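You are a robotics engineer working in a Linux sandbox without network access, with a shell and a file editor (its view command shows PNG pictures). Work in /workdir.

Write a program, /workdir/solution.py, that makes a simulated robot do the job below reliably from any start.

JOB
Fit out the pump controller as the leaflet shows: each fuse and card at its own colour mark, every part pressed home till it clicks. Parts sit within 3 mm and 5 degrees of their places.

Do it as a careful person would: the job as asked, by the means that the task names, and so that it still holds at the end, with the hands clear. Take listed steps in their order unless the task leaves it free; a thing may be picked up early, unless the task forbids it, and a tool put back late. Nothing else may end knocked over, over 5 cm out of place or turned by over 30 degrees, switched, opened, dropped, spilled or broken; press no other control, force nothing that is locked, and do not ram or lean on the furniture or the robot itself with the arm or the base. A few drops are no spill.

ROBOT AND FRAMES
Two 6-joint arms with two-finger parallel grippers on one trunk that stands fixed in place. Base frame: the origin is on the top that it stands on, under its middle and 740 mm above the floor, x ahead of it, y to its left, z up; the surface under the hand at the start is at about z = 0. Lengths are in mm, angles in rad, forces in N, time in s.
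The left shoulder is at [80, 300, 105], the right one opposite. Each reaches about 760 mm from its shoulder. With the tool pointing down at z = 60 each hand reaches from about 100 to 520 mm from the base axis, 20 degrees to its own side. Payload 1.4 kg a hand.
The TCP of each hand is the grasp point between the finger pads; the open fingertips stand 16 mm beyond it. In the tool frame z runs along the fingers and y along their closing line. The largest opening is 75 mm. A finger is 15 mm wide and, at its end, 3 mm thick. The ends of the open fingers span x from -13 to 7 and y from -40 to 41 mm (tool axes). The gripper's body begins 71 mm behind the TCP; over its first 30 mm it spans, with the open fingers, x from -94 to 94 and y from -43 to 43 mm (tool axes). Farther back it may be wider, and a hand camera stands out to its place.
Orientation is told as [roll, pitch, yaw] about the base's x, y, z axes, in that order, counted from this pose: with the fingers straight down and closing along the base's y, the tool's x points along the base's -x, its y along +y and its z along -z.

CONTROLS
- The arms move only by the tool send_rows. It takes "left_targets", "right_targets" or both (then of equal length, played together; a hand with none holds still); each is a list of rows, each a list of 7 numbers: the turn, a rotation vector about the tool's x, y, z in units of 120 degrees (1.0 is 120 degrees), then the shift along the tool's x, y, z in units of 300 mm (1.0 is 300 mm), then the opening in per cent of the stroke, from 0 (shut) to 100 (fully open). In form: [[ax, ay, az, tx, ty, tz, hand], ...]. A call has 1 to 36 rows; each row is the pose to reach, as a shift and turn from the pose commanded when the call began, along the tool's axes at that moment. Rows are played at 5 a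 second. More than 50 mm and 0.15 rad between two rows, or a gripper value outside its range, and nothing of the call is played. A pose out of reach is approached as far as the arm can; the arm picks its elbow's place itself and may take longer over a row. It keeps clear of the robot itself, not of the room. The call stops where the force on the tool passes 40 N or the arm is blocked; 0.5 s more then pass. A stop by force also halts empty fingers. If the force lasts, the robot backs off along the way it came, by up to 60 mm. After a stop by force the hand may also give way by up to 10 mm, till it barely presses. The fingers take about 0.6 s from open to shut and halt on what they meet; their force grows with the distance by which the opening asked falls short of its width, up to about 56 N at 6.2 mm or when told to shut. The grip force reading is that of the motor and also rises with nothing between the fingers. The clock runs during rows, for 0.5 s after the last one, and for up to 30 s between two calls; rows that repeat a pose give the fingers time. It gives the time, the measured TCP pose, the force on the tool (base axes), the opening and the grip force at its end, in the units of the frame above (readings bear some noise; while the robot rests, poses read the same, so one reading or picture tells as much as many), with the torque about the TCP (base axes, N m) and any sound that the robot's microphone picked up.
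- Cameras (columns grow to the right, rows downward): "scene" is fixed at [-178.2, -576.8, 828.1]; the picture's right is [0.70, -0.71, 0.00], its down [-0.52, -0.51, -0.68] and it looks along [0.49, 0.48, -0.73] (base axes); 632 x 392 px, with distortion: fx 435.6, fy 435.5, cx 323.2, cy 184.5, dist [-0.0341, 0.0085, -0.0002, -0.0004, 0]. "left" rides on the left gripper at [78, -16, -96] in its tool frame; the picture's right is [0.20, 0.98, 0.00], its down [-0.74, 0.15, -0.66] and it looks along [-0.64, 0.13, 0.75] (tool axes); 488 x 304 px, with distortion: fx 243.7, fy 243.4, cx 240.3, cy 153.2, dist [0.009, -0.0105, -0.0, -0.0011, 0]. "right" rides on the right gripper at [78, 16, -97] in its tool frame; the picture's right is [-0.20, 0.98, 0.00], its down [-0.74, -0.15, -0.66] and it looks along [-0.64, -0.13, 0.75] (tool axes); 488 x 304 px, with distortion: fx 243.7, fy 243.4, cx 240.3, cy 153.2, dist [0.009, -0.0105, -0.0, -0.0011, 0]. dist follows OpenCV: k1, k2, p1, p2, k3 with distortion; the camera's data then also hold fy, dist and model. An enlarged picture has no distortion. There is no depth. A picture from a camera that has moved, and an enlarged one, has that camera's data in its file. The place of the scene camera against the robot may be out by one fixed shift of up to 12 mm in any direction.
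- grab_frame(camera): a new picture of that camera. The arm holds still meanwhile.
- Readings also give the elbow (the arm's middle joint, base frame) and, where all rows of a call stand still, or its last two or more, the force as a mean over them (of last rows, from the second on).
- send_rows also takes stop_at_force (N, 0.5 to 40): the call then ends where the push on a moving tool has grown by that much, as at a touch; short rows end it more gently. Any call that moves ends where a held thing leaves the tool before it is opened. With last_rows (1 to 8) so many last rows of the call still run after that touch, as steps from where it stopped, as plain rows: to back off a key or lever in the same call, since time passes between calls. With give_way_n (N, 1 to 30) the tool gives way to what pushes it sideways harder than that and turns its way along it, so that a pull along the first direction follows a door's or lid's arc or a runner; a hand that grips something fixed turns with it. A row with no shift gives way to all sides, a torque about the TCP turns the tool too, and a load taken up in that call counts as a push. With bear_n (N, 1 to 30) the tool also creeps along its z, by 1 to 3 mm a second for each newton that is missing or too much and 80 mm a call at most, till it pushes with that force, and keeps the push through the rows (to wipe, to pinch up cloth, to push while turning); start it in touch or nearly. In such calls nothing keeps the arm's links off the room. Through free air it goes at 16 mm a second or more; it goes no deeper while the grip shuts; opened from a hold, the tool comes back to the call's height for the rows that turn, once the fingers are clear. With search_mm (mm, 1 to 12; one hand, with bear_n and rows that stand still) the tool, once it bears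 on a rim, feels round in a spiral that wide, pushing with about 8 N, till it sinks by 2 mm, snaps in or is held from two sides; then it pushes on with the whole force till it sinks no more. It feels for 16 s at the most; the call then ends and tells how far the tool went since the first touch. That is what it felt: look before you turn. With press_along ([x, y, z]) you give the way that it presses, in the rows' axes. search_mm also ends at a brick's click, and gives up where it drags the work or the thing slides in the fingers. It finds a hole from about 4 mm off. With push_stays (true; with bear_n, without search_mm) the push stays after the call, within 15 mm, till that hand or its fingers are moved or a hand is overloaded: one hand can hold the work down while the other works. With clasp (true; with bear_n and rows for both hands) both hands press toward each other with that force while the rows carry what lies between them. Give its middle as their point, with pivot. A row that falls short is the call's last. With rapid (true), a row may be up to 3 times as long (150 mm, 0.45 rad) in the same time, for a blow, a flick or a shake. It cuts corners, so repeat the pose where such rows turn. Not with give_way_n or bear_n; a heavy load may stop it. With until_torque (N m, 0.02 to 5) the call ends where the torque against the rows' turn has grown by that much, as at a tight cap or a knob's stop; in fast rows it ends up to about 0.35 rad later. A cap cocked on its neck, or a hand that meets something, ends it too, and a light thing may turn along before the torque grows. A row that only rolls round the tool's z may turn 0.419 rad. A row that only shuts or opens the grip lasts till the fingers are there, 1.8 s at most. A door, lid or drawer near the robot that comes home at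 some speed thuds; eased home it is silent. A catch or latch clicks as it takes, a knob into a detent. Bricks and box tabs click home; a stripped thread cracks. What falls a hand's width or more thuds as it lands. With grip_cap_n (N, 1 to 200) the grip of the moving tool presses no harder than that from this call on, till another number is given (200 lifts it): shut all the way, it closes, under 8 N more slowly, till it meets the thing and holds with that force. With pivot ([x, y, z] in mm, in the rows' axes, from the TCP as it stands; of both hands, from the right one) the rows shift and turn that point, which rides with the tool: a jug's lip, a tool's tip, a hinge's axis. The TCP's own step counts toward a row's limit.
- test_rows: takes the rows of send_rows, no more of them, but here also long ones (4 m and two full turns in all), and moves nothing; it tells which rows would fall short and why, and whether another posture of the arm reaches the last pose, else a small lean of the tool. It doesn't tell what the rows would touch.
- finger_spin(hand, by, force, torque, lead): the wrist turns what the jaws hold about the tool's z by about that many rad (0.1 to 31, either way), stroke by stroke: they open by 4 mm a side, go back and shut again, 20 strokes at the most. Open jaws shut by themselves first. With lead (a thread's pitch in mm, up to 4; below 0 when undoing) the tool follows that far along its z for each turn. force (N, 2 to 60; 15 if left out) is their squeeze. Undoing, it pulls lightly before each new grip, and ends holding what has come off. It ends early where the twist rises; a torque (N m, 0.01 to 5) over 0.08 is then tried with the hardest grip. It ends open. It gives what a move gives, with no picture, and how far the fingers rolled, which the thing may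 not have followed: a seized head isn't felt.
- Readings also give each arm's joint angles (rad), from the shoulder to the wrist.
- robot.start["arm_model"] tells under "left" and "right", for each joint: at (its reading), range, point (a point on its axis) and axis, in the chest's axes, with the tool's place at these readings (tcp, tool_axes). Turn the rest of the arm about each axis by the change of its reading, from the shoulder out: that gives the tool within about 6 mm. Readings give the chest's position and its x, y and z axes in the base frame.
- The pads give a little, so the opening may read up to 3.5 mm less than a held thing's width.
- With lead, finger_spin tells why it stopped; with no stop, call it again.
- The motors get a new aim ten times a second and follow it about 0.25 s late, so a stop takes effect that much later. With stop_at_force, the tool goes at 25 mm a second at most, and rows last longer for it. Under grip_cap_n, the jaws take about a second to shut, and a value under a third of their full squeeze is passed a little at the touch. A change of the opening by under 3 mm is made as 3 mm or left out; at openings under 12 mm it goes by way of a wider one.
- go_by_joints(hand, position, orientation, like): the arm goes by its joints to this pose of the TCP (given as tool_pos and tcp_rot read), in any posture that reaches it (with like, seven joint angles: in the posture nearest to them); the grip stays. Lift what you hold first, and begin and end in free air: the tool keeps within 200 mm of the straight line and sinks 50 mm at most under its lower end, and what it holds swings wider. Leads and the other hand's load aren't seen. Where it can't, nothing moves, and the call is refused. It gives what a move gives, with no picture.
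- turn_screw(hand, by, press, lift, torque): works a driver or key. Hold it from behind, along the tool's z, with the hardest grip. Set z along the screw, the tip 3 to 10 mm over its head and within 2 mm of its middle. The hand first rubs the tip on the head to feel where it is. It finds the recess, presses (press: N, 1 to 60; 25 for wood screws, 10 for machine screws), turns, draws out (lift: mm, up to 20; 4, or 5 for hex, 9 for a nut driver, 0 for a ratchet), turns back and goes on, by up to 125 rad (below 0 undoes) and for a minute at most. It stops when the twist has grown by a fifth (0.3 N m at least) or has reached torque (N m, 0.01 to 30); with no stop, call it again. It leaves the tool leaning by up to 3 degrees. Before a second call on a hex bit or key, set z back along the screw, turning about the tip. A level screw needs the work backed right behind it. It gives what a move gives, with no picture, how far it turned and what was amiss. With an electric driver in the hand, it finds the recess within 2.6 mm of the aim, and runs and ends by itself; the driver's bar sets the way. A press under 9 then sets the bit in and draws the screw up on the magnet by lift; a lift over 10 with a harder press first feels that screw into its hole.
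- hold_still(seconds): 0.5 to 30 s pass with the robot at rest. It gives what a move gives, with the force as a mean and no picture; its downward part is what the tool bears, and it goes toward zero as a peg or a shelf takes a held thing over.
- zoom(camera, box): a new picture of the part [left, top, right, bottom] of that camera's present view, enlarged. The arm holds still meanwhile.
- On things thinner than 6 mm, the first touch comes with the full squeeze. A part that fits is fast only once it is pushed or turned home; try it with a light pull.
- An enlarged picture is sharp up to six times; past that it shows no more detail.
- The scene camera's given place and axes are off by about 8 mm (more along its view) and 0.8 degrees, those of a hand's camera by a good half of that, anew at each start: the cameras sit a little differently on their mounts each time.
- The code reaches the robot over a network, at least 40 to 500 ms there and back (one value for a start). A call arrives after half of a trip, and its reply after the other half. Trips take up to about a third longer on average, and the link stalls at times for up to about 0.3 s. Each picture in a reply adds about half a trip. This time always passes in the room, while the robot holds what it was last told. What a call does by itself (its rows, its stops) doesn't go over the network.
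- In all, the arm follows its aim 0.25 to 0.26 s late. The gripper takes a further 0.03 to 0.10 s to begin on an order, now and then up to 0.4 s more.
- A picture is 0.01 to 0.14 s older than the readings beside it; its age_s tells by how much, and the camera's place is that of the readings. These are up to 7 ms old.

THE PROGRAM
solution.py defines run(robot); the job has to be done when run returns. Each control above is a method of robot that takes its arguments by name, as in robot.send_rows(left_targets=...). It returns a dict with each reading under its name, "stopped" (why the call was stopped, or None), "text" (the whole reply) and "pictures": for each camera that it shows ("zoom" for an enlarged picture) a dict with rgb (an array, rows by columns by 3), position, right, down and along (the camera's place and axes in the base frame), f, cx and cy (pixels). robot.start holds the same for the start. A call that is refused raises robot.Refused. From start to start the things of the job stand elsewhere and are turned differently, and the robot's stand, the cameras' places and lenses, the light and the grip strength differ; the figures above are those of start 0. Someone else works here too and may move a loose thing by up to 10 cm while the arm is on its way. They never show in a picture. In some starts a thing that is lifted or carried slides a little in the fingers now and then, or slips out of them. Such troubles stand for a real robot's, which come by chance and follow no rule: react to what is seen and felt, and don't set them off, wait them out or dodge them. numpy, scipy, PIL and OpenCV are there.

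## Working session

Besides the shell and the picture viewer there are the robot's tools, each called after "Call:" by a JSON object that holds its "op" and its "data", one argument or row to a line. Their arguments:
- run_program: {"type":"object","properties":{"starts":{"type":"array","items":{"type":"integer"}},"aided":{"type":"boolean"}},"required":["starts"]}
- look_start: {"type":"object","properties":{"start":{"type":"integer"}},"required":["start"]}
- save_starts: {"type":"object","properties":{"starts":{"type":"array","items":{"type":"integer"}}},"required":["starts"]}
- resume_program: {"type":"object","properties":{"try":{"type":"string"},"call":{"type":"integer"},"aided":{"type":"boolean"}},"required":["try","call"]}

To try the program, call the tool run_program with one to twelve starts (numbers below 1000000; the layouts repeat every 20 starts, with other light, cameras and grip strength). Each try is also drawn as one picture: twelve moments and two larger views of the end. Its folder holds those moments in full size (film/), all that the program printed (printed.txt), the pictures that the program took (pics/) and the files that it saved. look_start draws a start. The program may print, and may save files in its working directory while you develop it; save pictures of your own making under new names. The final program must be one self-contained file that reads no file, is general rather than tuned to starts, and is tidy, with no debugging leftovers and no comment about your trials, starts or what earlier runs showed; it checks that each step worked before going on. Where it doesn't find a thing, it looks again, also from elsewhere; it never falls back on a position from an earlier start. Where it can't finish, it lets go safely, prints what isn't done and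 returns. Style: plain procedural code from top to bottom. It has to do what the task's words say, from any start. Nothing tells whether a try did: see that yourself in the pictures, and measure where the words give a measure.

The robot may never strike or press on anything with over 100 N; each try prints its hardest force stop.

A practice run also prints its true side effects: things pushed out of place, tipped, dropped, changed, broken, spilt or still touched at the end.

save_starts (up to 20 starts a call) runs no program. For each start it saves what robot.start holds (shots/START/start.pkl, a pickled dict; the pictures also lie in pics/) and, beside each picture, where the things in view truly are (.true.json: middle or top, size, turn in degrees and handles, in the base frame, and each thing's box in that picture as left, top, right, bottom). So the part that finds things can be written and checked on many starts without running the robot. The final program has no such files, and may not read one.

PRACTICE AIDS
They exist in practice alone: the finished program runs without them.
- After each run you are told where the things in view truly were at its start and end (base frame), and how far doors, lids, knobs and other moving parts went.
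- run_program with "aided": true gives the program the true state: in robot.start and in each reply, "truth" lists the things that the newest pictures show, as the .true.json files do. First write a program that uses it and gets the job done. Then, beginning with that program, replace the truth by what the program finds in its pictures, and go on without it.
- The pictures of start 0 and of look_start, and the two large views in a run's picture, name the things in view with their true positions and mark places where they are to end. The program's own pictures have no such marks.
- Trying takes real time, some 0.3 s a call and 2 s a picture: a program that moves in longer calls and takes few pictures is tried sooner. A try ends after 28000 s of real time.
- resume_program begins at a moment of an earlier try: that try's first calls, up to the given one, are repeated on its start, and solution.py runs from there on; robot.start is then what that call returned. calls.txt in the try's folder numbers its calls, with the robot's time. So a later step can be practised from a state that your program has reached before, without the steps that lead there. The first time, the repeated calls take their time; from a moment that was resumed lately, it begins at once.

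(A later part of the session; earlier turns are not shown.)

```bash
cd /workdir && cat src/a_geom.py src/b_kit.py src/c_vision.py
```

```text
import functools
import itertools

import cv2
import numpy as np
from scipy.spatial.transform import Rotation

EX, EY, EZ = np.eye(3)
DOWN = np.diag([-1.0, 1.0, -1.0])
DEG = np.pi / 180


# ---------------------------------------------------------------- rigid motions

def turn(vector):
    return cv2.Rodrigues(np.asarray(vector, float))[0]


def turn_vector(matrix):
    return Rotation.from_matrix(matrix[..., :3, :3]).as_rotvec()


def pose(rotation=np.eye(3), place=(0, 0, 0)):
    T = np.eye(4)
    T[:3, :3] = rotation
    T[:3, 3] = place
    return T


def shift(x, y=None, z=None):
    return pose(place=x if y is None else (x, y, z))


def inverse(T):
    out = np.zeros_like(T)
    out[..., :3, :3] = np.swapaxes(T[..., :3, :3], -1, -2)
    out[..., :3, 3] = -(out[..., :3, :3] @ T[..., :3, 3:])[..., 0]
    out[..., 3, 3] = 1
    return out


def apply(T, points):
    return points @ np.swapaxes(T[..., :3, :3], -1, -2) + (T[:3, 3] if T.ndim == 2 else T[..., None, :3, 3])


def about(point, vector):
    R = turn(vector)
    return pose(R, point - R @ point)


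def unit(v):
    return v / (np.linalg.norm(v, axis=-1, keepdims=True) + 1e-12)


def gap(A, B, point=np.zeros(3)):
    """Distance (mm) at a body point and angle (degrees) between two poses."""
    return np.linalg.norm(apply(A, point) - apply(B, point)), np.linalg.norm(turn_vector(inverse(A) @ B)) / DEG
# ---------------------------------------------------------------- the kit, as boxes
# The kit's frame has its origin on the bench under the backplane's middle; x points away from the robot.

COLOURS = {
    "table": (.58, .58, .58), "mat": (.41, .50, .57), "pcb": (.17, .27, .40), "pink": (.78, .58, .62),
    "black": (.19, .20, .21), "hole": (.08, .08, .08), "grey": (.48, .49, .51), "steel": (.62, .62, .62),
    "white": (.80, .80, .78), "green": (.26, .55, .26), "red": (.75, .18, .16), "yellow": (.78, .62, .15),
    "blue": (.16, .33, .66), "card": (.15, .38, .22), "gold": (.65, .50, .20), "purple": (.42, .14, .38),
    "orange": (.80, .42, .15), "maroon": (.32, .22, .23), "brass": (.50, .38, .12), "pit": (.12, .22, .12),
    "hidden": (.15, .15, .15)}
ALBEDO = np.array(list(COLOURS.values()), np.float32)
TABLE, MAT, HIDDEN = 0, 1, len(COLOURS) - 1
BENCH = (-300, -660), (240, 600)
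MAT_TOP, HOLDER_TOP, BOARD_TOP = 8.0, 17.7, 21.3


def block(colour, x, y, long_x, long_y, bottom, top):
    return [(colour, (x - long_x / 2, y - long_y / 2, bottom), (x + long_x / 2, y + long_y / 2, top))]


def paint(colour, x, y, long_x, long_y, z):
    return block(colour, x, y, long_x, long_y, z, z + 0.03)


def frame(colour, x, y, long_x, long_y, wall, bottom, top, corner=0):
    rows = []
    for side in (-1, 1):
        rows += block(colour, x + side * (long_x - wall) / 2, y, wall, long_y - 2 * corner, bottom, top)
        rows += block(colour, x, y + side * (long_y - wall) / 2, long_x - 2 * corner, wall, bottom, top)
    return rows


HOLES = {
    "card": [(0, 8.5, 2.25, 30.65), (0, -17, 2.25, 13.65)],
    "converter": [(x, 11, 1.65, 1.65) for x in (-5, 5)] + [(x, -11, 1.65, 1.65) for x in (-8, 0, 8)],
    "relay": [(8.4, 0, 1.5, 7), (0, 8.4, 7, 1.5), (0, -8.4, 7, 1.5), (-7, 0, 7, 1.5)],
    "fuse": [(0, y, 1.5, 5.8) for y in (-4.6, 4.6)],
    "processor": [(x, (8.5 - i) * 2.54, 1.43, 1.43) for x, n in ((14, 16), (-14, 18)) for i in range(n)],
    "wireless": [((i - 4.5) * 2.54, y, 1.43, 1.43) for y, n in ((9.5, 10), (-9.5, 8)) for i in range(n)],
    "cooler": [(0, y, 3.65, 3.65) for y in (-15.5, 15.5)]}
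FUSE_COLOURS, CARD_COLOURS = ("red", "yellow", "blue", "green"), ("red", "white", "yellow")
CHANNELS = [-14 - 36 * i for i in range(4)]
# Sockets and holders: kind, middle of the top face, size.
SOCKETS = ([("wireless", (-50, 32, 30), (30, 25)), ("converter", (54, 30, 30), (25, 32)),
            ("processor", (-50, 98, 30), (33, 52))]
           + [("fuse", (2, y, 30), (11, 24)) for y in CHANNELS]
           + [("plug", (-50, y, 31.1), (10.7, 23.1)) for y in CHANNELS]
           + [("relay", (54, y, 34), (29.2, 29.2)) for y in CHANNELS]
           + [("card", (x, 98, 31.1), (9, 59.9)) for x in (66, 35, 4)])
HOLDERS = ([("converter", (116.2, 321.7, HOLDER_TOP), (28, 35)), ("processor", (52.4, 321.7, HOLDER_TOP), (36, 55)),
            ("cooler", (-10, 321.5, HOLDER_TOP), (25, 41)), ("wireless", (-73.3, 321.8, HOLDER_TOP), (33, 28))]
           + [("card", (x, 222, HOLDER_TOP), (12.2, 63.1)) for x in (66.8, 0.9, -65)]
           + [(kind, (x, y, HOLDER_TOP), size) for y in (-192, -248, -304, -358) for kind, x, size in
              (("relay", 66.4, (32.6, 32.6)), ("fuse", -5.3, (14, 27.5)), ("plug", -67, (13.8, 26.2)))])
PRINTED_FRAMES = [(116.3, 321.8, 37.2, 49.2), (52.5, 321.8, 45.1, 69.4), (-9.4, 321.8, 35.3, 53.2), (-73.2, 321.8, 45.3, 41.2),
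                  (0.6, 221.9, 161, 81.4), (64.5, -274.9, 47.2, 207.2), (-5.3, -274.9, 31.3, 207.2), (-68.2, -274.9, 33.2, 207.2)]


def socket_rows(kind, place, size, bottom, colour, hole_colour):
    x, y, top = place
    if kind == "plug":
        return frame(colour, x, y, *size, (size[0] - 7.03) / 2, bottom, top)
    rows = block(colour, x, y, *size, bottom, top)
    for dx, dy, long_x, long_y in HOLES[kind]:
        rows += paint(hole_colour, x + dx, y + dy, long_x, long_y, top)
    return rows


def kit_rows():
    rows = block("black", 44.4, 0, 327.6, 768, 0, 7.9) + paint("mat", 44.4, 0, 327.6, 768, 7.94)
    rows += frame("yellow", 44.4, 0, 321.2, 761, 1.8, MAT_TOP, MAT_TOP + 0.03, 5)
    for printed in PRINTED_FRAMES:
        rows += frame("white", *printed, 1.3, MAT_TOP, MAT_TOP + 0.03, 3)
    for a, b in itertools.product((-1, 1), repeat=2):
        rows += block("white", a * 96 - 0.2, b * 147.9, 4.6, 21, MAT_TOP, 12.4)
        rows += block("white", a * 87.85 - 0.2, b * 156.1, 21, 4.6, MAT_TOP, 12.4)
    for holder in HOLDERS:
        rows += socket_rows(*holder, MAT_TOP, "pink", "maroon")
    rows += block("steel", -0.2, 0, 185.1, 305.3, MAT_TOP, 13.4) + block("pcb", -0.1, 0, 169.9, 290, 19.7, BOARD_TOP)
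    for socket in SOCKETS:
        rows += socket_rows(*socket, BOARD_TOP, {"relay": "grey", "plug": "green"}.get(socket[0], "black"), "hole")
    for colour, y in zip(FUSE_COLOURS, CHANNELS):
        rows += paint(colour, -7.05, y, 4.2, 22.2, BOARD_TOP) + paint("black", -27.7, y, 4.5, 7.5, BOARD_TOP)
    for colour, x in zip(CARD_COLOURS, (66, 35, 4)):
        rows += paint(colour, x, 134.5, 9.3, 7.25, BOARD_TOP)
    return rows + paint("black", -11.7, 34, 7.1, 14.4, BOARD_TOP) + block("hidden", 4, 34, 8, 19, BOARD_TOP, 33)
# ---------------------------------------------------------------- drawing the models into a view

CORNERS = np.array(list(itertools.product((0, 1), repeat=3)))
EDGES = np.array([(a, b) for a in range(8) for b in range(a) if np.abs(CORNERS[a] - CORNERS[b]).sum() == 1])


def solid(rows):
    lo = np.array([row[1] for row in rows], float)
    hi = np.array([row[2] for row in rows], float)
    corners = lo[:, None] + CORNERS * (hi - lo)[:, None]
    hard = (hi - lo).min(1) > 0.2
    ends = corners[:, EDGES].reshape(-1, 2, 3)
    owner = np.repeat(np.arange(len(rows)), 12)
    thin = (hi - lo).argmin(1)[owner]
    keep = hard[owner] | (np.tile(CORNERS[EDGES].min(1), (len(rows), 1))[np.arange(len(owner)), thin] == 1)
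    return dict(lo=lo, hi=hi, corners=corners, hard=hard, ends=ends[keep], owner=owner[keep],
                colour=np.array([list(COLOURS).index(row[0]) for row in rows]),
                middle=(lo.min(0) + hi.max(0)) / 2, size=hi.max(0) - lo.min(0))


def project(view, points):
    """Pixels of points that are given in the camera's frame."""
    return points[..., :2] * (view["f"] / np.maximum(points[..., 2:], 1.0)) + view["c"]


def cast(view, scene, pixels):
    """What each pixel's ray meets first. A scene is a list of (model, pose in the camera's frame)."""
    n = len(pixels)
    rays = np.c_[(pixels - view["c"]) / view["f"], np.ones(n)]
    hit = dict(depth=np.full(n, 1e5), thing=np.full(n, -1), box=np.zeros(n, int), colour=np.full(n, TABLE),
               normal=np.zeros((n, 3)), face=np.zeros(n, int))
    if n == 0:
        return hit
    first, last = pixels.min(0), pixels.max(0)
    for index, (model, T) in enumerate(scene):
        corners = apply(T, model["corners"])
        flat = project(view, corners)
        low, high = flat.min(1), flat.max(1)
        behind = corners[..., 2].min(1) < 1
        low[behind], high[behind] = -1e5, 1e5
        boxes = np.flatnonzero((corners[..., 2].max(1) > 1) & (low <= last).all(1) & (high >= first).all(1))
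        if len(boxes) == 0:
            continue
        u, v = pixels[:, :1], pixels[:, 1:]
        ray, box = np.nonzero((u >= low[boxes, 0]) & (u <= high[boxes, 0]) & (v >= low[boxes, 1]) & (v <= high[boxes, 1]))
        box = boxes[box]
        origin = -T[:3, :3].T @ T[:3, 3]
        slope = (1 / (rays @ T[:3, :3] + 1e-12))[ray]
        a, b = (model["lo"] - origin)[box] * slope, (model["hi"] - origin)[box] * slope
        enter, leave = np.minimum(a, b), np.maximum(a, b)
        depth = np.maximum(np.maximum(enter[:, 0], enter[:, 1]), enter[:, 2])
        out = np.minimum(np.minimum(leave[:, 0], leave[:, 1]), leave[:, 2])
        good = np.flatnonzero((depth < out) & (depth > 0) & (depth < hit["depth"][ray]))
        good = good[np.argsort(-depth[good])]
        r, axis = ray[good], enter[good].argmax(1)
        sign = -np.sign(slope[good, axis])
        hit["depth"][r], hit["thing"][r], hit["box"][r] = depth[good], index, box[good]
        hit["colour"][r], hit["face"][r] = model["colour"][box[good]], 2 * axis + (sign > 0)
        hit["normal"][r] = T[:3, :3].T[axis] * sign[:, None]
    return hit


def shaded(view, hit):
    """The colour that a ray's surface is expected to have."""
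    up = np.where(hit["thing"] < 0, 1.0, hit["normal"] @ view["up"])
    return ALBEDO[hit["colour"]] * (0.62 + 0.38 * np.maximum(up, -0.3))[:, None]


def outline(view, scene, index, spacing):
    """Points on the visible edges of one thing, with the colours that are expected on either side."""
    model, T = scene[index]
    ends = apply(T, model["ends"])
    a, b = ends[:, 0], ends[:, 1]
    height, width = view["rgb"].shape[:2]
    t0, t1 = np.zeros(len(a)), np.ones(len(a))
    for side in ((view["f"], 0, view["c"][0] - 3), (-view["f"], 0, width - 4 - view["c"][0]),
                 (0, view["f"], view["c"][1] - 3), (0, -view["f"], height - 4 - view["c"][1])):
        da, db = a @ side, b @ side
        cut = da / (da - db + 1e-9)
        t0 = np.where(da < 0, np.maximum(t0, np.where(db < 0, 2, cut)), t0)
        t1 = np.where(db < 0, np.minimum(t1, cut), t1)
    a, b = a + (b - a) * t0[:, None], a + (b - a) * t1[:, None]
    run = project(view, b) - project(view, a)
    length = np.where(t1 > t0, np.linalg.norm(run, axis=1), 0)
    count = np.where(length > 3, np.maximum(length // spacing, 1), 0).astype(int)
    edge = np.repeat(np.arange(len(a)), count)
    part = (np.arange(len(edge)) - (np.cumsum(count) - count)[edge] + 0.5) / count[edge]
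    part = part * a[edge, 2] / (part * a[edge, 2] + (1 - part) * b[edge, 2])
    points = a[edge] + (b - a)[edge] * part[:, None]
    pixels, across = project(view, points), unit(run)[edge][:, ::-1] * (1, -1)
    hit = cast(view, scene, np.r_[pixels - across * 1.2, pixels + across * 1.2])
    n = len(edge)
    own = ((hit["thing"] == index) & (hit["box"] == np.tile(model["owner"][edge], 2))).reshape(2, n)
    offset = (hit["depth"].reshape(2, n) - points[:, 2]) / (points[:, 2] / view["f"])
    colour, normal = hit["colour"].reshape(2, n), hit["normal"].reshape(2, n, 3)
    crease = (normal[0] * normal[1]).sum(1) < 0.9
    keep = (own & (np.abs(offset) < 6)).any(0) & (offset > -6).all(0) & ((colour[0] != colour[1]) | crease)
    keep &= (colour != HIDDEN).all(0)
    expected = shaded(view, hit).reshape(2, n, 3)
    return dict(points=apply(inverse(T), points[keep]), pixels=pixels[keep], across=across[keep],
                before=expected[0, keep], after=expected[1, keep], edge=edge[keep])


def sample(image, pixels):
    flat = pixels.reshape(len(pixels), -1, 2).astype(np.float32)
    return cv2.remap(image, flat, None, cv2.INTER_LINEAR, borderMode=cv2.BORDER_REPLICATE).reshape(*pixels.shape[:-1], -1)


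def match_edges(view, line, reach):
    """For each outline point: how far across it the picture shows the edge, and how clearly."""
    steps = np.arange(-reach - 2, reach + 3)
    along = line["across"][:, ::-1] * (1, -1)
    grid = (line["pixels"][:, None, None] + steps[:, None, None] * line["across"][:, None, None]
            + np.array([-1.5, 0, 1.5])[:, None] * along[:, None, None])
    profile = sample(view["image"], grid).mean(2)
    change = (profile[:, 2:] - profile[:, :-2]) / (profile[:, 2:] + profile[:, :-2] + 0.5).mean(2, keepdims=True) ** 0.5
    size = np.linalg.norm(change, axis=2)
    expected = line["after"] - line["before"]
    sure = np.clip(np.linalg.norm(expected, axis=1) / 0.3 - 0.4, 0, 1)[:, None]
    agree = (unit(change) * unit(expected)[:, None]).sum(2)
    peak = (size[:, 1:-1] >= size[:, :-2]) & (size[:, 1:-1] > size[:, 2:])
    clear = (size / (size + 0.06) * (1 - sure * np.clip(0.8 - agree, 0, 1)))[:, 1:-1] * peak
    best = (clear * np.exp(-0.5 * (steps[2:-2] / (0.5 + reach)) ** 2)).argmax(1)
    rows = np.arange(len(best))
    left, mid, right = size[rows, best], size[rows, best + 1], size[rows, best + 2]
    fine = np.clip(0.5 * (right - left) / np.maximum(2 * mid - left - right, 1e-6), -0.5, 0.5)
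    return steps[2:-2][best] + fine, clear[rows, best]


def edge_rows(view, T, line, pivot):
    """How the outline's points move across it as the thing turns about a pivot and shifts, in its own axes."""
    points = apply(T, line["points"])
    pull = np.c_[line["across"], -(line["across"] * points[:, :2]).sum(1) / points[:, 2]] * (view["f"] / points[:, 2:])
    pull = pull @ T[:3, :3]
    return np.c_[np.cross(line["points"] - pivot, pull), pull]


def nudge(T, step, pivot):
    return T @ shift(step[3:]) @ about(pivot, step[:3])


def departure(anchor, T, pivot):
    moved = inverse(anchor) @ T
    return np.r_[turn_vector(moved), apply(moved, pivot) - pivot]


def robust_step(rows, offsets, weights, reach, prior, drift):
    """The step that best explains the matched edges, weighed against a prior information matrix."""
    step = np.zeros(6)
    for scale in (reach, reach / 2 + 0.2, reach / 3 + 0.3, reach / 4 + 0.3):
        w = weights / (1 + ((offsets - rows @ step) / scale) ** 2) ** 2
        info = rows.T @ (rows * w[:, None]) / (0.5 + reach / 4) ** 2
        step = np.linalg.solve(info + prior, rows.T @ (w * offsets) / (0.5 + reach / 4) ** 2 - prior @ drift)
    return step, info


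def fit_edges(shots, model, T, prior, reaches, pivot, anchor=None, spacing=7):
    """Refine a thing's pose. A shot is (view, camera pose, the other things in the camera's frame)."""
    anchor = T if anchor is None else anchor
    support, info, count = 0.0, np.zeros((6, 6)), 0
    for reach in reaches:
        rows, offsets, weights = [], [], []
        for view, camera, others in shots:
            local = inverse(camera) @ T
            line = outline(view, [(model, local)] + others, 0, spacing)
            if len(line["pixels"]):
                offset, clear = match_edges(view, line, reach)
                rows.append(edge_rows(view, local, line, pivot))
                offsets.append(offset)
                weights.append(clear ** 2)
        if not rows:
            return dict(T=T, support=0.0, info=np.zeros((6, 6)), count=0)
        rows, offsets, weights = np.concatenate(rows), np.concatenate(offsets), np.concatenate(weights)
        step, info = robust_step(rows, offsets, weights, reach, prior, departure(anchor, T, pivot))
        T = nudge(T, step, pivot)
        support, count = np.mean(np.sqrt(weights) * np.exp(-0.5 * ((offsets - rows @ step) / 1.2) ** 2)), len(offsets)
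    return dict(T=T, support=support, info=info, count=count)


def pixel_grid(view, step):
    height, width = view["rgb"].shape[:2]
    rows, columns = np.mgrid[step / 2:height:step, step / 2:width:step]
    return np.c_[columns.ravel(), rows.ravel()]


def tones(colours):
    """Two measures of hue and one of brightness, each in units of its usual scatter."""
    return np.log(colours + 0.04) @ np.array([[7, 0, -7], [-3.5, 7, -3.5], [0.7, 0.7, 0.7]], np.float32).T


def best_turn(view, scene, spread):
    """The turn of the camera, by up to spread degrees, that lays the scene's colours best on the picture."""
    pixels = pixel_grid(view, 13)
    hit = cast(view, scene, pixels)
    keep = hit["colour"] != HIDDEN
    rays, expected = np.c_[(pixels - view["c"]) / view["f"], np.ones(len(pixels))][keep], tones(shaded(view, hit))[keep]
    image = tones(cv2.GaussianBlur(view["image"], (0, 0), 2.0))
    size, best = np.array(image.shape[1::-1]), np.zeros(3)
    for span, count in ((spread, int(spread / 1.5) * 2 + 1), (1.0, 5)):
        turns = best + DEG * np.array(list(itertools.product(np.linspace(-span, span, count), repeat=3)))
        flat = project(view, rays @ Rotation.from_rotvec(turns).as_matrix().transpose(0, 2, 1) * 100)
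        inside = ((flat > 0) & (flat < size - 1)).all(2)
        miss = sample(image, flat) - expected
        miss -= np.median(miss[:, ::3], axis=1)[:, None]
        fit = np.exp(-0.5 * (miss ** 2).sum(2))
        best = turns[((fit * inside).sum(1) / (inside.sum(1) + 1)).argmax()]
    return pose(turn(-best))


# ---------------------------------------------------------------- colours

def tone_model(colour):
    """Middle and inverse scatter of a colour's tones under shade and sheen."""
    shade, scatter = (0.92, 0.22) if colour <= MAT else (0.68, 0.42)
    middle = tones(ALBEDO[colour] * shade)
    light = tones(ALBEDO[colour] * shade * np.exp(scatter)) - middle
    sheen = middle * (1, 1, 0) * (0.1 if colour <= MAT else 0.17)
    noise = np.array([0.3, 0.16, 0.1]) * (1 if colour <= MAT else 1.1 + 0.12 / ALBEDO[colour].mean())
    return middle, np.linalg.cholesky(np.linalg.inv(np.outer(light, light) + np.outer(sheen, sheen) + np.diag(noise ** 2)))


TONE_MIDDLE, TONE_SCALE = (np.array(column, np.float32) for column in zip(*map(tone_model, range(len(COLOURS)))))
TONE_HEIGHT = np.linalg.det(TONE_SCALE) / 15


def likelihood(tone, colour):
    miss = tone - TONE_MIDDLE[colour]
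    miss = miss @ TONE_SCALE[colour] if np.ndim(colour) == 0 else np.einsum("...i,...ij->...j", miss, TONE_SCALE[colour])
    return TONE_HEIGHT[colour] * (1 + np.einsum("...i,...i->...", miss, miss) / 5) ** -4 + np.float32(2e-4)


def placed(things, camera):
    to_camera = inverse(camera)
    return [(model, to_camera @ T) for model, T in things]


def background(view, things):
    """On the halved picture: how well each pixel fits the known things, and where a part could show."""
    height, width = (np.array(view["rgb"].shape[:2]) // 2)
    rows, columns = np.mgrid[:height, :width]
    pixels, camera = np.c_[columns.ravel(), rows.ravel()] * 2 + 0.5, view["camera"]
    scene = placed(things, camera)
    hits = [cast(view, scene, chunk) for chunk in np.array_split(pixels, 6)]
    colour = np.concatenate([hit["colour"] for hit in hits]).reshape(height, width)
    rays = np.c_[(pixels - view["c"]) / view["f"], np.ones(len(pixels))] @ camera[:3, :3].T
    foot = (camera[:3, 3] - rays * camera[2, 3] / np.minimum(rays[:, 2:], -1e-3)).reshape(height, width, 3)
    bench = (foot[..., :2] > BENCH[0]).all(2) & (foot[..., :2] < BENCH[1]).all(2)
    small = cv2.resize(view["image"][:height * 2, :width * 2], (width, height), interpolation=cv2.INTER_AREA)
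    plain = (colour <= MAT) & bench
    if plain.sum() > 200:
        gain = np.float32(np.median(ALBEDO[colour[plain]].sum(1) / (small[plain].sum(1) + 0.01)) * 0.95)
        view["image"], small = view["image"] * gain, small * gain
    tone = tones(small)
    known = np.full((height, width), 2e-4, np.float32)
    for index in np.unique(colour[colour != HIDDEN]):
        near = cv2.dilate(np.uint8(colour == index), np.ones((3, 3))) > 0
        known[near] = np.maximum(known[near], likelihood(tone[near], index))
    known += 0.02 * likelihood(tone, list(COLOURS).index("grey"))
    free = cv2.erode(np.uint8(bench & (colour != HIDDEN)), np.ones((3, 3)))
    view.update(tone=tone, known=known, open=free.astype(np.float32), colour=colour)
```

```bash
cd /workdir && cat src/d_parts.py dev/parts0.py src/e_find.py
```

```text
# ---------------------------------------------------------------- the parts, as boxes
# A part's frame has its origin where it meets the top of its socket, and the kit's axes once it is fitted.

exec(open("/workdir/dev/parts0.py").read())


def skin(model, step):
    """Points all over a model's boxes."""
    points = []
    for low, high in zip(model["lo"][model["hard"]], model["hi"][model["hard"]]):
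        ticks = [np.linspace(a, b, int(np.ceil((b - a) / step)) + 1) if b - a > 1.3 else [(a + b) / 2] for a, b in zip(low, high)]
        grid = np.stack(np.meshgrid(*ticks), -1).reshape(-1, 3)
        points.append(grid[(np.minimum(grid - low, high - grid) < 0.7).any(1)])
    return np.concatenate(points)


def part_model(name):
    """Twins are the turns that leave a part as it is; mistakes are those that a picture may confuse with it."""
    kind = name.split()[-1]
    model = solid(part_rows(kind, PP[kind], name.split()[0]))
    middle, half = model["middle"], pose(turn(np.pi * EZ))
    mistakes = {"relay": [pose(turn(k * np.pi / 2 * EZ)) for k in (1, 2, 3)], "fuse": [about(middle, np.pi * EY)],
                "cooler": [about(middle, np.pi * EY)], "plug": [about(middle, np.pi * axis) for axis in (EX, EZ)]}
    return dict(model, kind=kind, skin=skin(model, 5), twins=[np.eye(4), half][:1 + (kind in ("fuse", "cooler"))],
                mistakes=mistakes.get(kind, [about(middle, np.pi * EZ)]))


ORDER = (["wireless", "converter", "processor", "cooler"] + [colour + " fuse" for colour in FUSE_COLOURS]
         + ["plug"] * 4 + ["relay"] * 4 + [colour + " card" for colour in CARD_COLOURS])
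MODELS = {name: part_model(name) for name in ORDER}
KIT = solid(kit_rows())
GROUND = {key: KIT[key][KIT["hard"]] for key in ("lo", "hi")}
def side_paint(colour,x,y0,y1,z0,z1): return [(colour,(min(x,x+np.sign(x)*.03),y0,z0),(max(x,x+np.sign(x)*.03),y1,z1))]
PP={
'fuse':dict(bx=4.4,by=18,bz=10,hx=5.2,hy=19.1,hz=12.3,lx=.8,ly=5.2,lz=6.7,lc=4.6),
'plug':dict(tx=6.4,ty=18.8,tz=8,x0=-9,x1=5,by=20.3,bz=15,sx=-1,sw=3.4,wz=6.5,ww=3.4,sp=5.0),
'relay':dict(ox=0,b=26,bz=2.5,c=25.4,cz=26,lt=.8,lw=6.3,lz=11,la=8.4,lb=8.4,lc=-7,sx=-9.3,sw=2.2,sl=16),
'card':dict(t=1.6,py=63,pz=27,hx=12,hy=64,hz=36,lz=8,l1=30,l2=13,c1=8.5,c2=-17,hc=0),
'converter':dict(bx=25,by=32,bz=12,pw=1,pz=8,lx=22,ly=29,sw=3.5),
'wireless':dict(x0=-15,x1=19,by=25,bz=1.6,c0=-14.5,c1=5,cy=16,cz=8,pw=.8,pz=8),
'processor':dict(bx=34,y0=-28,y1=28,bz=1.6,kx=22,ky=40,kz=10,lx=15,ly=16,pw=.8,pz=8,ux=8,u0=22,u1=29,uz=5,kh=3.65),
'cooler':dict(bx=22,by=38,bz=2,ft=1.2,fz=15,pw=3,pz=6)}
def part_rows(kind,p,own='red'):
    if kind=='fuse': return block(own,0,0,p['bx'],p['by'],0,p['bz'])+block(own,0,0,p['hx'],p['hy'],p['bz'],p['hz'])+sum([block('steel',0,s*p['lc'],p['lx'],p['ly'],-p['lz'],0) for s in(-1,1)],[])
    if kind=='plug':
        R=block('green',0,0,p['tx'],p['ty'],-p['tz'],0)+block('green',(p['x0']+p['x1'])/2,0,p['x1']-p['x0'],p['by'],0,p['bz'])
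        for i in range(4):
            y=(i-1.5)*p['sp']; R+=paint('pit',p['sx'],y,p['sw'],p['sw'],p['bz'])+side_paint('pit',p['x0'],y-p['ww']/2,y+p['ww']/2,p['wz']-p['ww']/2,p['wz']+p['ww']/2)
        return R
    if kind=='relay':
        R=block('grey',p['ox'],0,p['b'],p['b'],0,p['bz'])+block('black',p['ox'],0,p['c'],p['c'],p['bz'],p['cz'])+paint('orange',p['sx'],0,p['sw'],p['sl'],p['cz'])
        for x,y,a,b in((p['la'],0,'lt','lw'),(0,p['lb'],'lw','lt'),(0,-p['lb'],'lw','lt'),(p['lc'],0,'lw','lt')): R+=block('steel',x,y,p[a],p[b],-p['lz'],0)
        return R
    if kind=='card':
        R=block('card',0,0,p['t'],p['py'],0,p['pz'])+block(own,p['hc'],0,p['hx'],p['hy'],p['pz'],p['hz'])
        return R+block('gold',0,p['c1'],p['t'],p['l1'],-p['lz'],0)+block('gold',0,p['c2'],p['t'],p['l2'],-p['lz'],0)
    def pins(k): return sum([block('gold',x,y,p['pw'],p['pw'],-p['pz'],0) for x,y,_,_ in HOLES[k]],[])
    if kind=='converter':
        return block('grey',0,0,p['bx'],p['by'],0,p['bz'])+paint('white',0,-p['sw']/2,p['lx'],p['ly']-p['sw'],p['bz'])+paint('blue',0,(p['ly']-p['sw'])/2,p['lx'],p['sw'],p['bz'])+pins(kind)
    if kind=='wireless':
        c=((p['c0']+p['c1'])/2,0,p['c1']-p['c0'],p['cy'])
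        return block('purple',(p['x0']+p['x1'])/2,0,p['x1']-p['x0'],p['by'],0,p['bz'])+block('purple',*c,p['bz'],p['cz'])+paint('steel',*c,p['cz'])+pins(kind)
    if kind=='processor':
        R=block('card',0,(p['y0']+p['y1'])/2,p['bx'],p['y1']-p['y0'],0,p['bz'])+block('black',0,0,p['kx'],p['ky'],p['bz'],p['kz'])+paint('steel',0,0,p['lx'],p['ly'],p['kz'])
        return R+sum([paint('hole',0,y,p['kh'],p['kh'],p['kz']) for y in(-15.5,15.5)],[])+block('steel',0,(p['u0']+p['u1'])/2,p['ux'],p['u1']-p['u0'],p['bz'],p['uz'])+pins(kind)
    if kind=='cooler':
        return block('brass',0,0,p['bx'],p['by'],0,p['bz'])+sum([block('brass',0,(i-4)*(p['by']-p['ft'])/8,p['bx'],p['ft'],p['bz'],p['fz']) for i in range(9)],[])+sum([block('black',0,y,p['pw'],p['pw'],-p['pz'],0) for y in(-15.5,15.5)],[])
# ---------------------------------------------------------------- finding a part's pose in a picture

CELLS, MARGIN, SPINS = 24, 7, 24
TEMPLATES = {}


def sphere(count):
    z = (np.arange(count) + 0.5) * 2 / count - 1
    angle = np.arange(count) * np.pi * (3 - 5 ** 0.5)
    return np.c_[np.sqrt(1 - z * z) * np.cos(angle), np.sqrt(1 - z * z) * np.sin(angle), z]


def facing(direction):
    """Axes whose z runs along a direction."""
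    x = unit(np.cross(EY if abs(direction[1]) < 0.9 else EX, direction))
    return np.array([x, np.cross(direction, x), direction]).T


def pooled(image, factor):
    return cv2.resize(image, None, fx=1 / factor, fy=1 / factor, interpolation=cv2.INTER_AREA).reshape(
        image.shape[0] // factor, image.shape[1] // factor, -1)


def templates(name):
    """A part's colours and edge directions on a coarse grid, as seen from all round."""
    model = MODELS[name]
    colours = list(dict.fromkeys(model["colour"]))
    kind = name.split()[-1]
    if kind not in TEMPLATES:
        cell, fine = np.linalg.norm(model["size"]) / (CELLS - 1), CELLS * 2
        view = dict(f=600 / cell, c=np.full(2, (fine - 1) / 2), rgb=np.zeros((fine, fine)), up=-EZ)
        pixels, turns, maps = pixel_grid(view, 1) - 0.5, [facing(d).T for d in sphere(220)], []
        for R in turns:
            scene = [(model, pose(R, 300 * EZ - R @ model["middle"]))]
            seen = cast(view, scene, pixels)["colour"].reshape(fine, fine, 1)
            line = outline(dict(view, f=view["f"] * 4, c=view["c"] * 4 + 1.5, rgb=np.zeros((fine * 4, fine * 4))), scene, 0, 3)
            edges = np.zeros((CELLS, CELLS, 4), np.float32)
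            u, v = (line["pixels"] // 8).astype(int).T
            way = np.round(np.arctan2(line["across"][:, 1], line["across"][:, 0]) / (np.pi / 4)).astype(int) % 4
            np.add.at(edges, (v, u, way), 0.4)
            maps.append(np.dstack([pooled((seen == colours).astype(np.float32), 2), np.minimum(edges, 1)]).ravel())
        TEMPLATES[kind] = cell, np.array(turns), np.array(maps, np.float16)
    return colours, *TEMPLATES[kind]


def evidence(view, colours):
    """For each pixel of the halved picture: how much better these colours fit than what is known to be there."""
    maps = [np.log(likelihood(view["tone"], colour) / view["known"]) * view["open"] for colour in colours]
    return np.clip(np.stack(maps, -1), -3, 3).astype(np.float32)


def rough_poses(view, name, place, count):
    """The poses near a place at which a part's templates fit best; half of them lie flat on a face."""
    colours, cell, turns, maps = templates(name)
    model, camera = MODELS[name], view["camera"]
    centre = apply(inverse(camera), place)
    distance, side = np.linalg.norm(centre), CELLS + 2 * MARGIN
    K = np.array([[view["f"], 0, view["c"][0]], [0, view["f"], view["c"][1]], [0, 0, 1]])
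    step = cell / 3 / distance
    patch = np.array([[step, 0, -step * (side * 3 - 1) / 2], [0, step, -step * (side * 3 - 1) / 2], [0, 0, 1]])
    blur = max(0.3, 0.4 * step * view["f"])
    image = cv2.GaussianBlur(np.sqrt(view["image"] + 0.02), (0, 0), blur)
    votes = [cv2.GaussianBlur(layer, (0, 0), blur / 2) for layer in cv2.split(evidence(view, colours))]
    halve = np.array([[0.5, 0, -0.25], [0, 0.5, -0.25], [0, 0, 1]])
    maps, scores, shifts, frames = maps.astype(np.float32), [], [], []
    for spin in np.arange(SPINS) * 2 * np.pi / SPINS:
        axes = facing(centre / distance) @ turn(spin * EZ)

        def warped(layer, to_layer, border):
            return cv2.warpPerspective(layer, to_layer @ axes @ patch, (side * 3, side * 3),
                                       flags=cv2.WARP_INVERSE_MAP | cv2.INTER_LINEAR, borderMode=border)

        small = warped(image, K, cv2.BORDER_REPLICATE)
        gx, gy = cv2.Sobel(small, -1, 1, 0) / 8, cv2.Sobel(small, -1, 0, 1) / 8
        along, skew, total = (gx * gx - gy * gy).sum(2), (2 * gx * gy).sum(2), (gx * gx + gy * gy).sum(2)
        edges = np.maximum(np.dstack([along, skew, -along, -skew]), 0) / (total + 0.02 ** 2)[..., None]
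        edges = 2.5 * (pooled(cv2.dilate(edges, np.ones((3, 3))), 3) - 0.25)
        edges *= pooled(warped(view["open"], halve @ K, cv2.BORDER_CONSTANT), 3)
        features = np.dstack([pooled(warped(layer, halve @ K, cv2.BORDER_CONSTANT), 3) for layer in votes] + [edges])
        windows = np.lib.stride_tricks.sliding_window_view(features, (CELLS, CELLS, features.shape[2]))
        score = maps @ windows.reshape((2 * MARGIN + 1) ** 2, -1).T
        scores.append(score.max(1))
        shifts.append(score.argmax(1))
        frames.append(camera[:3, :3] @ axes)
    scores, shifts = np.ravel(scores), np.ravel(shifts)
    rotations = (np.array(frames)[:, None] @ turns).reshape(-1, 3, 3)
    flat = np.abs(rotations[:, 2]).max(1) > np.cos(13 * DEG)
    chosen, found = [], []
    for n in range(count):
        free = np.ones(len(scores), bool) if n % 2 else flat.copy()
        for R in chosen:
            for twin in model["twins"]:
                free &= np.einsum("nij,ij->n", rotations, R @ twin[:3, :3]) < 1 + 2 * np.cos(25 * DEG)
        best = np.where(free, scores, -1e9).argmax()
        row, column = divmod(shifts[best], 2 * MARGIN + 1)
        ray = frames[best // len(turns)] @ ((column - MARGIN) * cell, (row - MARGIN) * cell, distance)
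        chosen.append(rotations[best])
        found.append((scores[best] * cell ** 2, pose(rotations[best], camera[:3, 3] + ray - rotations[best] @ model["middle"])))
    return found


def information(angle, distance):
    return np.diag([1 / (angle * DEG) ** 2] * 3 + [1 / distance ** 2] * 3)


def shots_of(views, model, T):
    """The views as shots for fitting a part, each with the known boxes that lie near the part in the picture."""
    shots = []
    for view in views:
        centre = apply(inverse(view["camera"]) @ T, model["middle"])
        others = []
        for other, local in placed(view["things"], view["camera"]):
            middles = apply(local, (other["lo"] + other["hi"]) / 2)
            off = np.linalg.norm(np.cross(middles, unit(centre)), axis=1) - np.linalg.norm(other["hi"] - other["lo"], axis=1) / 2
            keep = off < np.linalg.norm(model["size"]) / 2 + 15
            if keep.any():
                others.append(({key: other[key][keep] for key in ("lo", "hi", "corners", "colour")}, local))
        shots.append((view, view["camera"], others))
    return shots


def appraise(shots, model, T):
    """How well a pose explains the pictures: in all, and on average over its faces and its edges."""
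    score, faces, edges = 0.0, [np.zeros(1)], [np.zeros(1)]
    for view, camera, others in shots:
        local = inverse(camera) @ T
        scene = [(model, local)] + others
        flat = project(view, apply(local, model["corners"].reshape(-1, 3))) / 2
        low, high = np.maximum(flat.min(0), 0).astype(int), np.minimum(flat.max(0) + 1, view["known"].shape[::-1]).astype(int)
        if (high <= low).any():
            continue
        stride = int(np.sqrt(np.prod(high - low) / 1500)) + 1
        rows, columns = (grid.ravel() for grid in np.mgrid[low[1]:high[1]:stride, low[0]:high[0]:stride])
        hit = cast(view, scene, np.c_[columns, rows] * 2 + 0.5)
        own = (hit["thing"] == 0) & (view["open"][rows, columns] > 0)
        rows, columns = rows[own], columns[own]
        faces.append(np.clip(np.log(likelihood(view["tone"][rows, columns], hit["colour"][own]) / view["known"][rows, columns]), -3, 3))
        scale = view["f"] / np.linalg.norm(apply(local, model["middle"]))
        line = outline(view, scene, 0, 2 + scale / 2)
        score += faces[-1].sum() * (2 * stride) ** 2
        if len(line["pixels"]):
            offset, clear = match_edges(view, line, 2 + int(scale / 3))
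            edges.append(clear * np.exp(-0.5 * (offset / (0.8 + 0.15 * scale)) ** 2))
            score += (edges[-1] - 0.2).sum() * (2 + scale / 2) * (6 + 6 * scale)
    return dict(score=score, colour=np.concatenate(faces).mean(), support=np.concatenate(edges).mean())


def ground(points):
    """The height of the kit's top under points."""
    tops = GROUND
    inside = ((points[:, None, :2] > tops["lo"][:, :2]) & (points[:, None, :2] < tops["hi"][:, :2])).all(2)
    return (inside * tops["hi"][:, 2]).max(1)


def lowered(model, T, eye):
    """The pose slid along the line of sight till the part rests on the kit."""
    way = unit(apply(T, model["middle"]) - eye)
    for _ in range(2):
        points = apply(T, model["skin"])
        T = shift(way * np.clip(np.sort(points[:, 2] - ground(points))[2], -12, 40) / max(-way[2], 0.3)) @ T
    return T


def refine(views, model, T, rough):
    """A lying part's pose fitted to the edges in the views, with its score."""
    eye = views[0]["camera"][:3, 3]
    if rough:
        T = lowered(model, T, eye)
    shots = shots_of(views, model, T)
    scale = views[0]["f"] / np.linalg.norm(apply(T, model["middle"]) - eye)
    for reaches in ((2.0, 1.5, 1.0), (0.8, 0.5, 0.3))[0 if rough else 1:]:
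        prior = information(8, 4)
        prior[3:, 3:] += np.outer(T[2, :3], T[2, :3]) / 2.0 ** 2
        T = fit_edges(shots, model, T, prior, [int(2 + scale * reach) for reach in reaches], model["middle"], spacing=3 + scale)["T"]
    points = apply(T, model["skin"])
    return dict(appraise(shots, model, T), T=T, clearance=np.sort(points[:, 2] - ground(points))[2])


def identify(views, name, place, count=6):
    """The best fitting poses of a part near a place, the best first."""
    model = MODELS[name]
    fits = [refine(views, model, T, True) for _, T in rough_poses(views[0], name, place, count)]
    for kind, top, _ in HOLDERS:
        if kind == model["kind"] and np.linalg.norm((place - top)[:2]) < 25:
            fits.append(refine(views, model, shift(top), False))
    best = max(fits, key=lambda fit: fit["score"])
    fits += [refine(views, model, best["T"] @ twist, False) for twist in model["mistakes"]]
    best = max(fits, key=lambda fit: fit["score"])
    return sorted(fits + [refine(views, model, best["T"], False)], key=lambda fit: -fit["score"])
```

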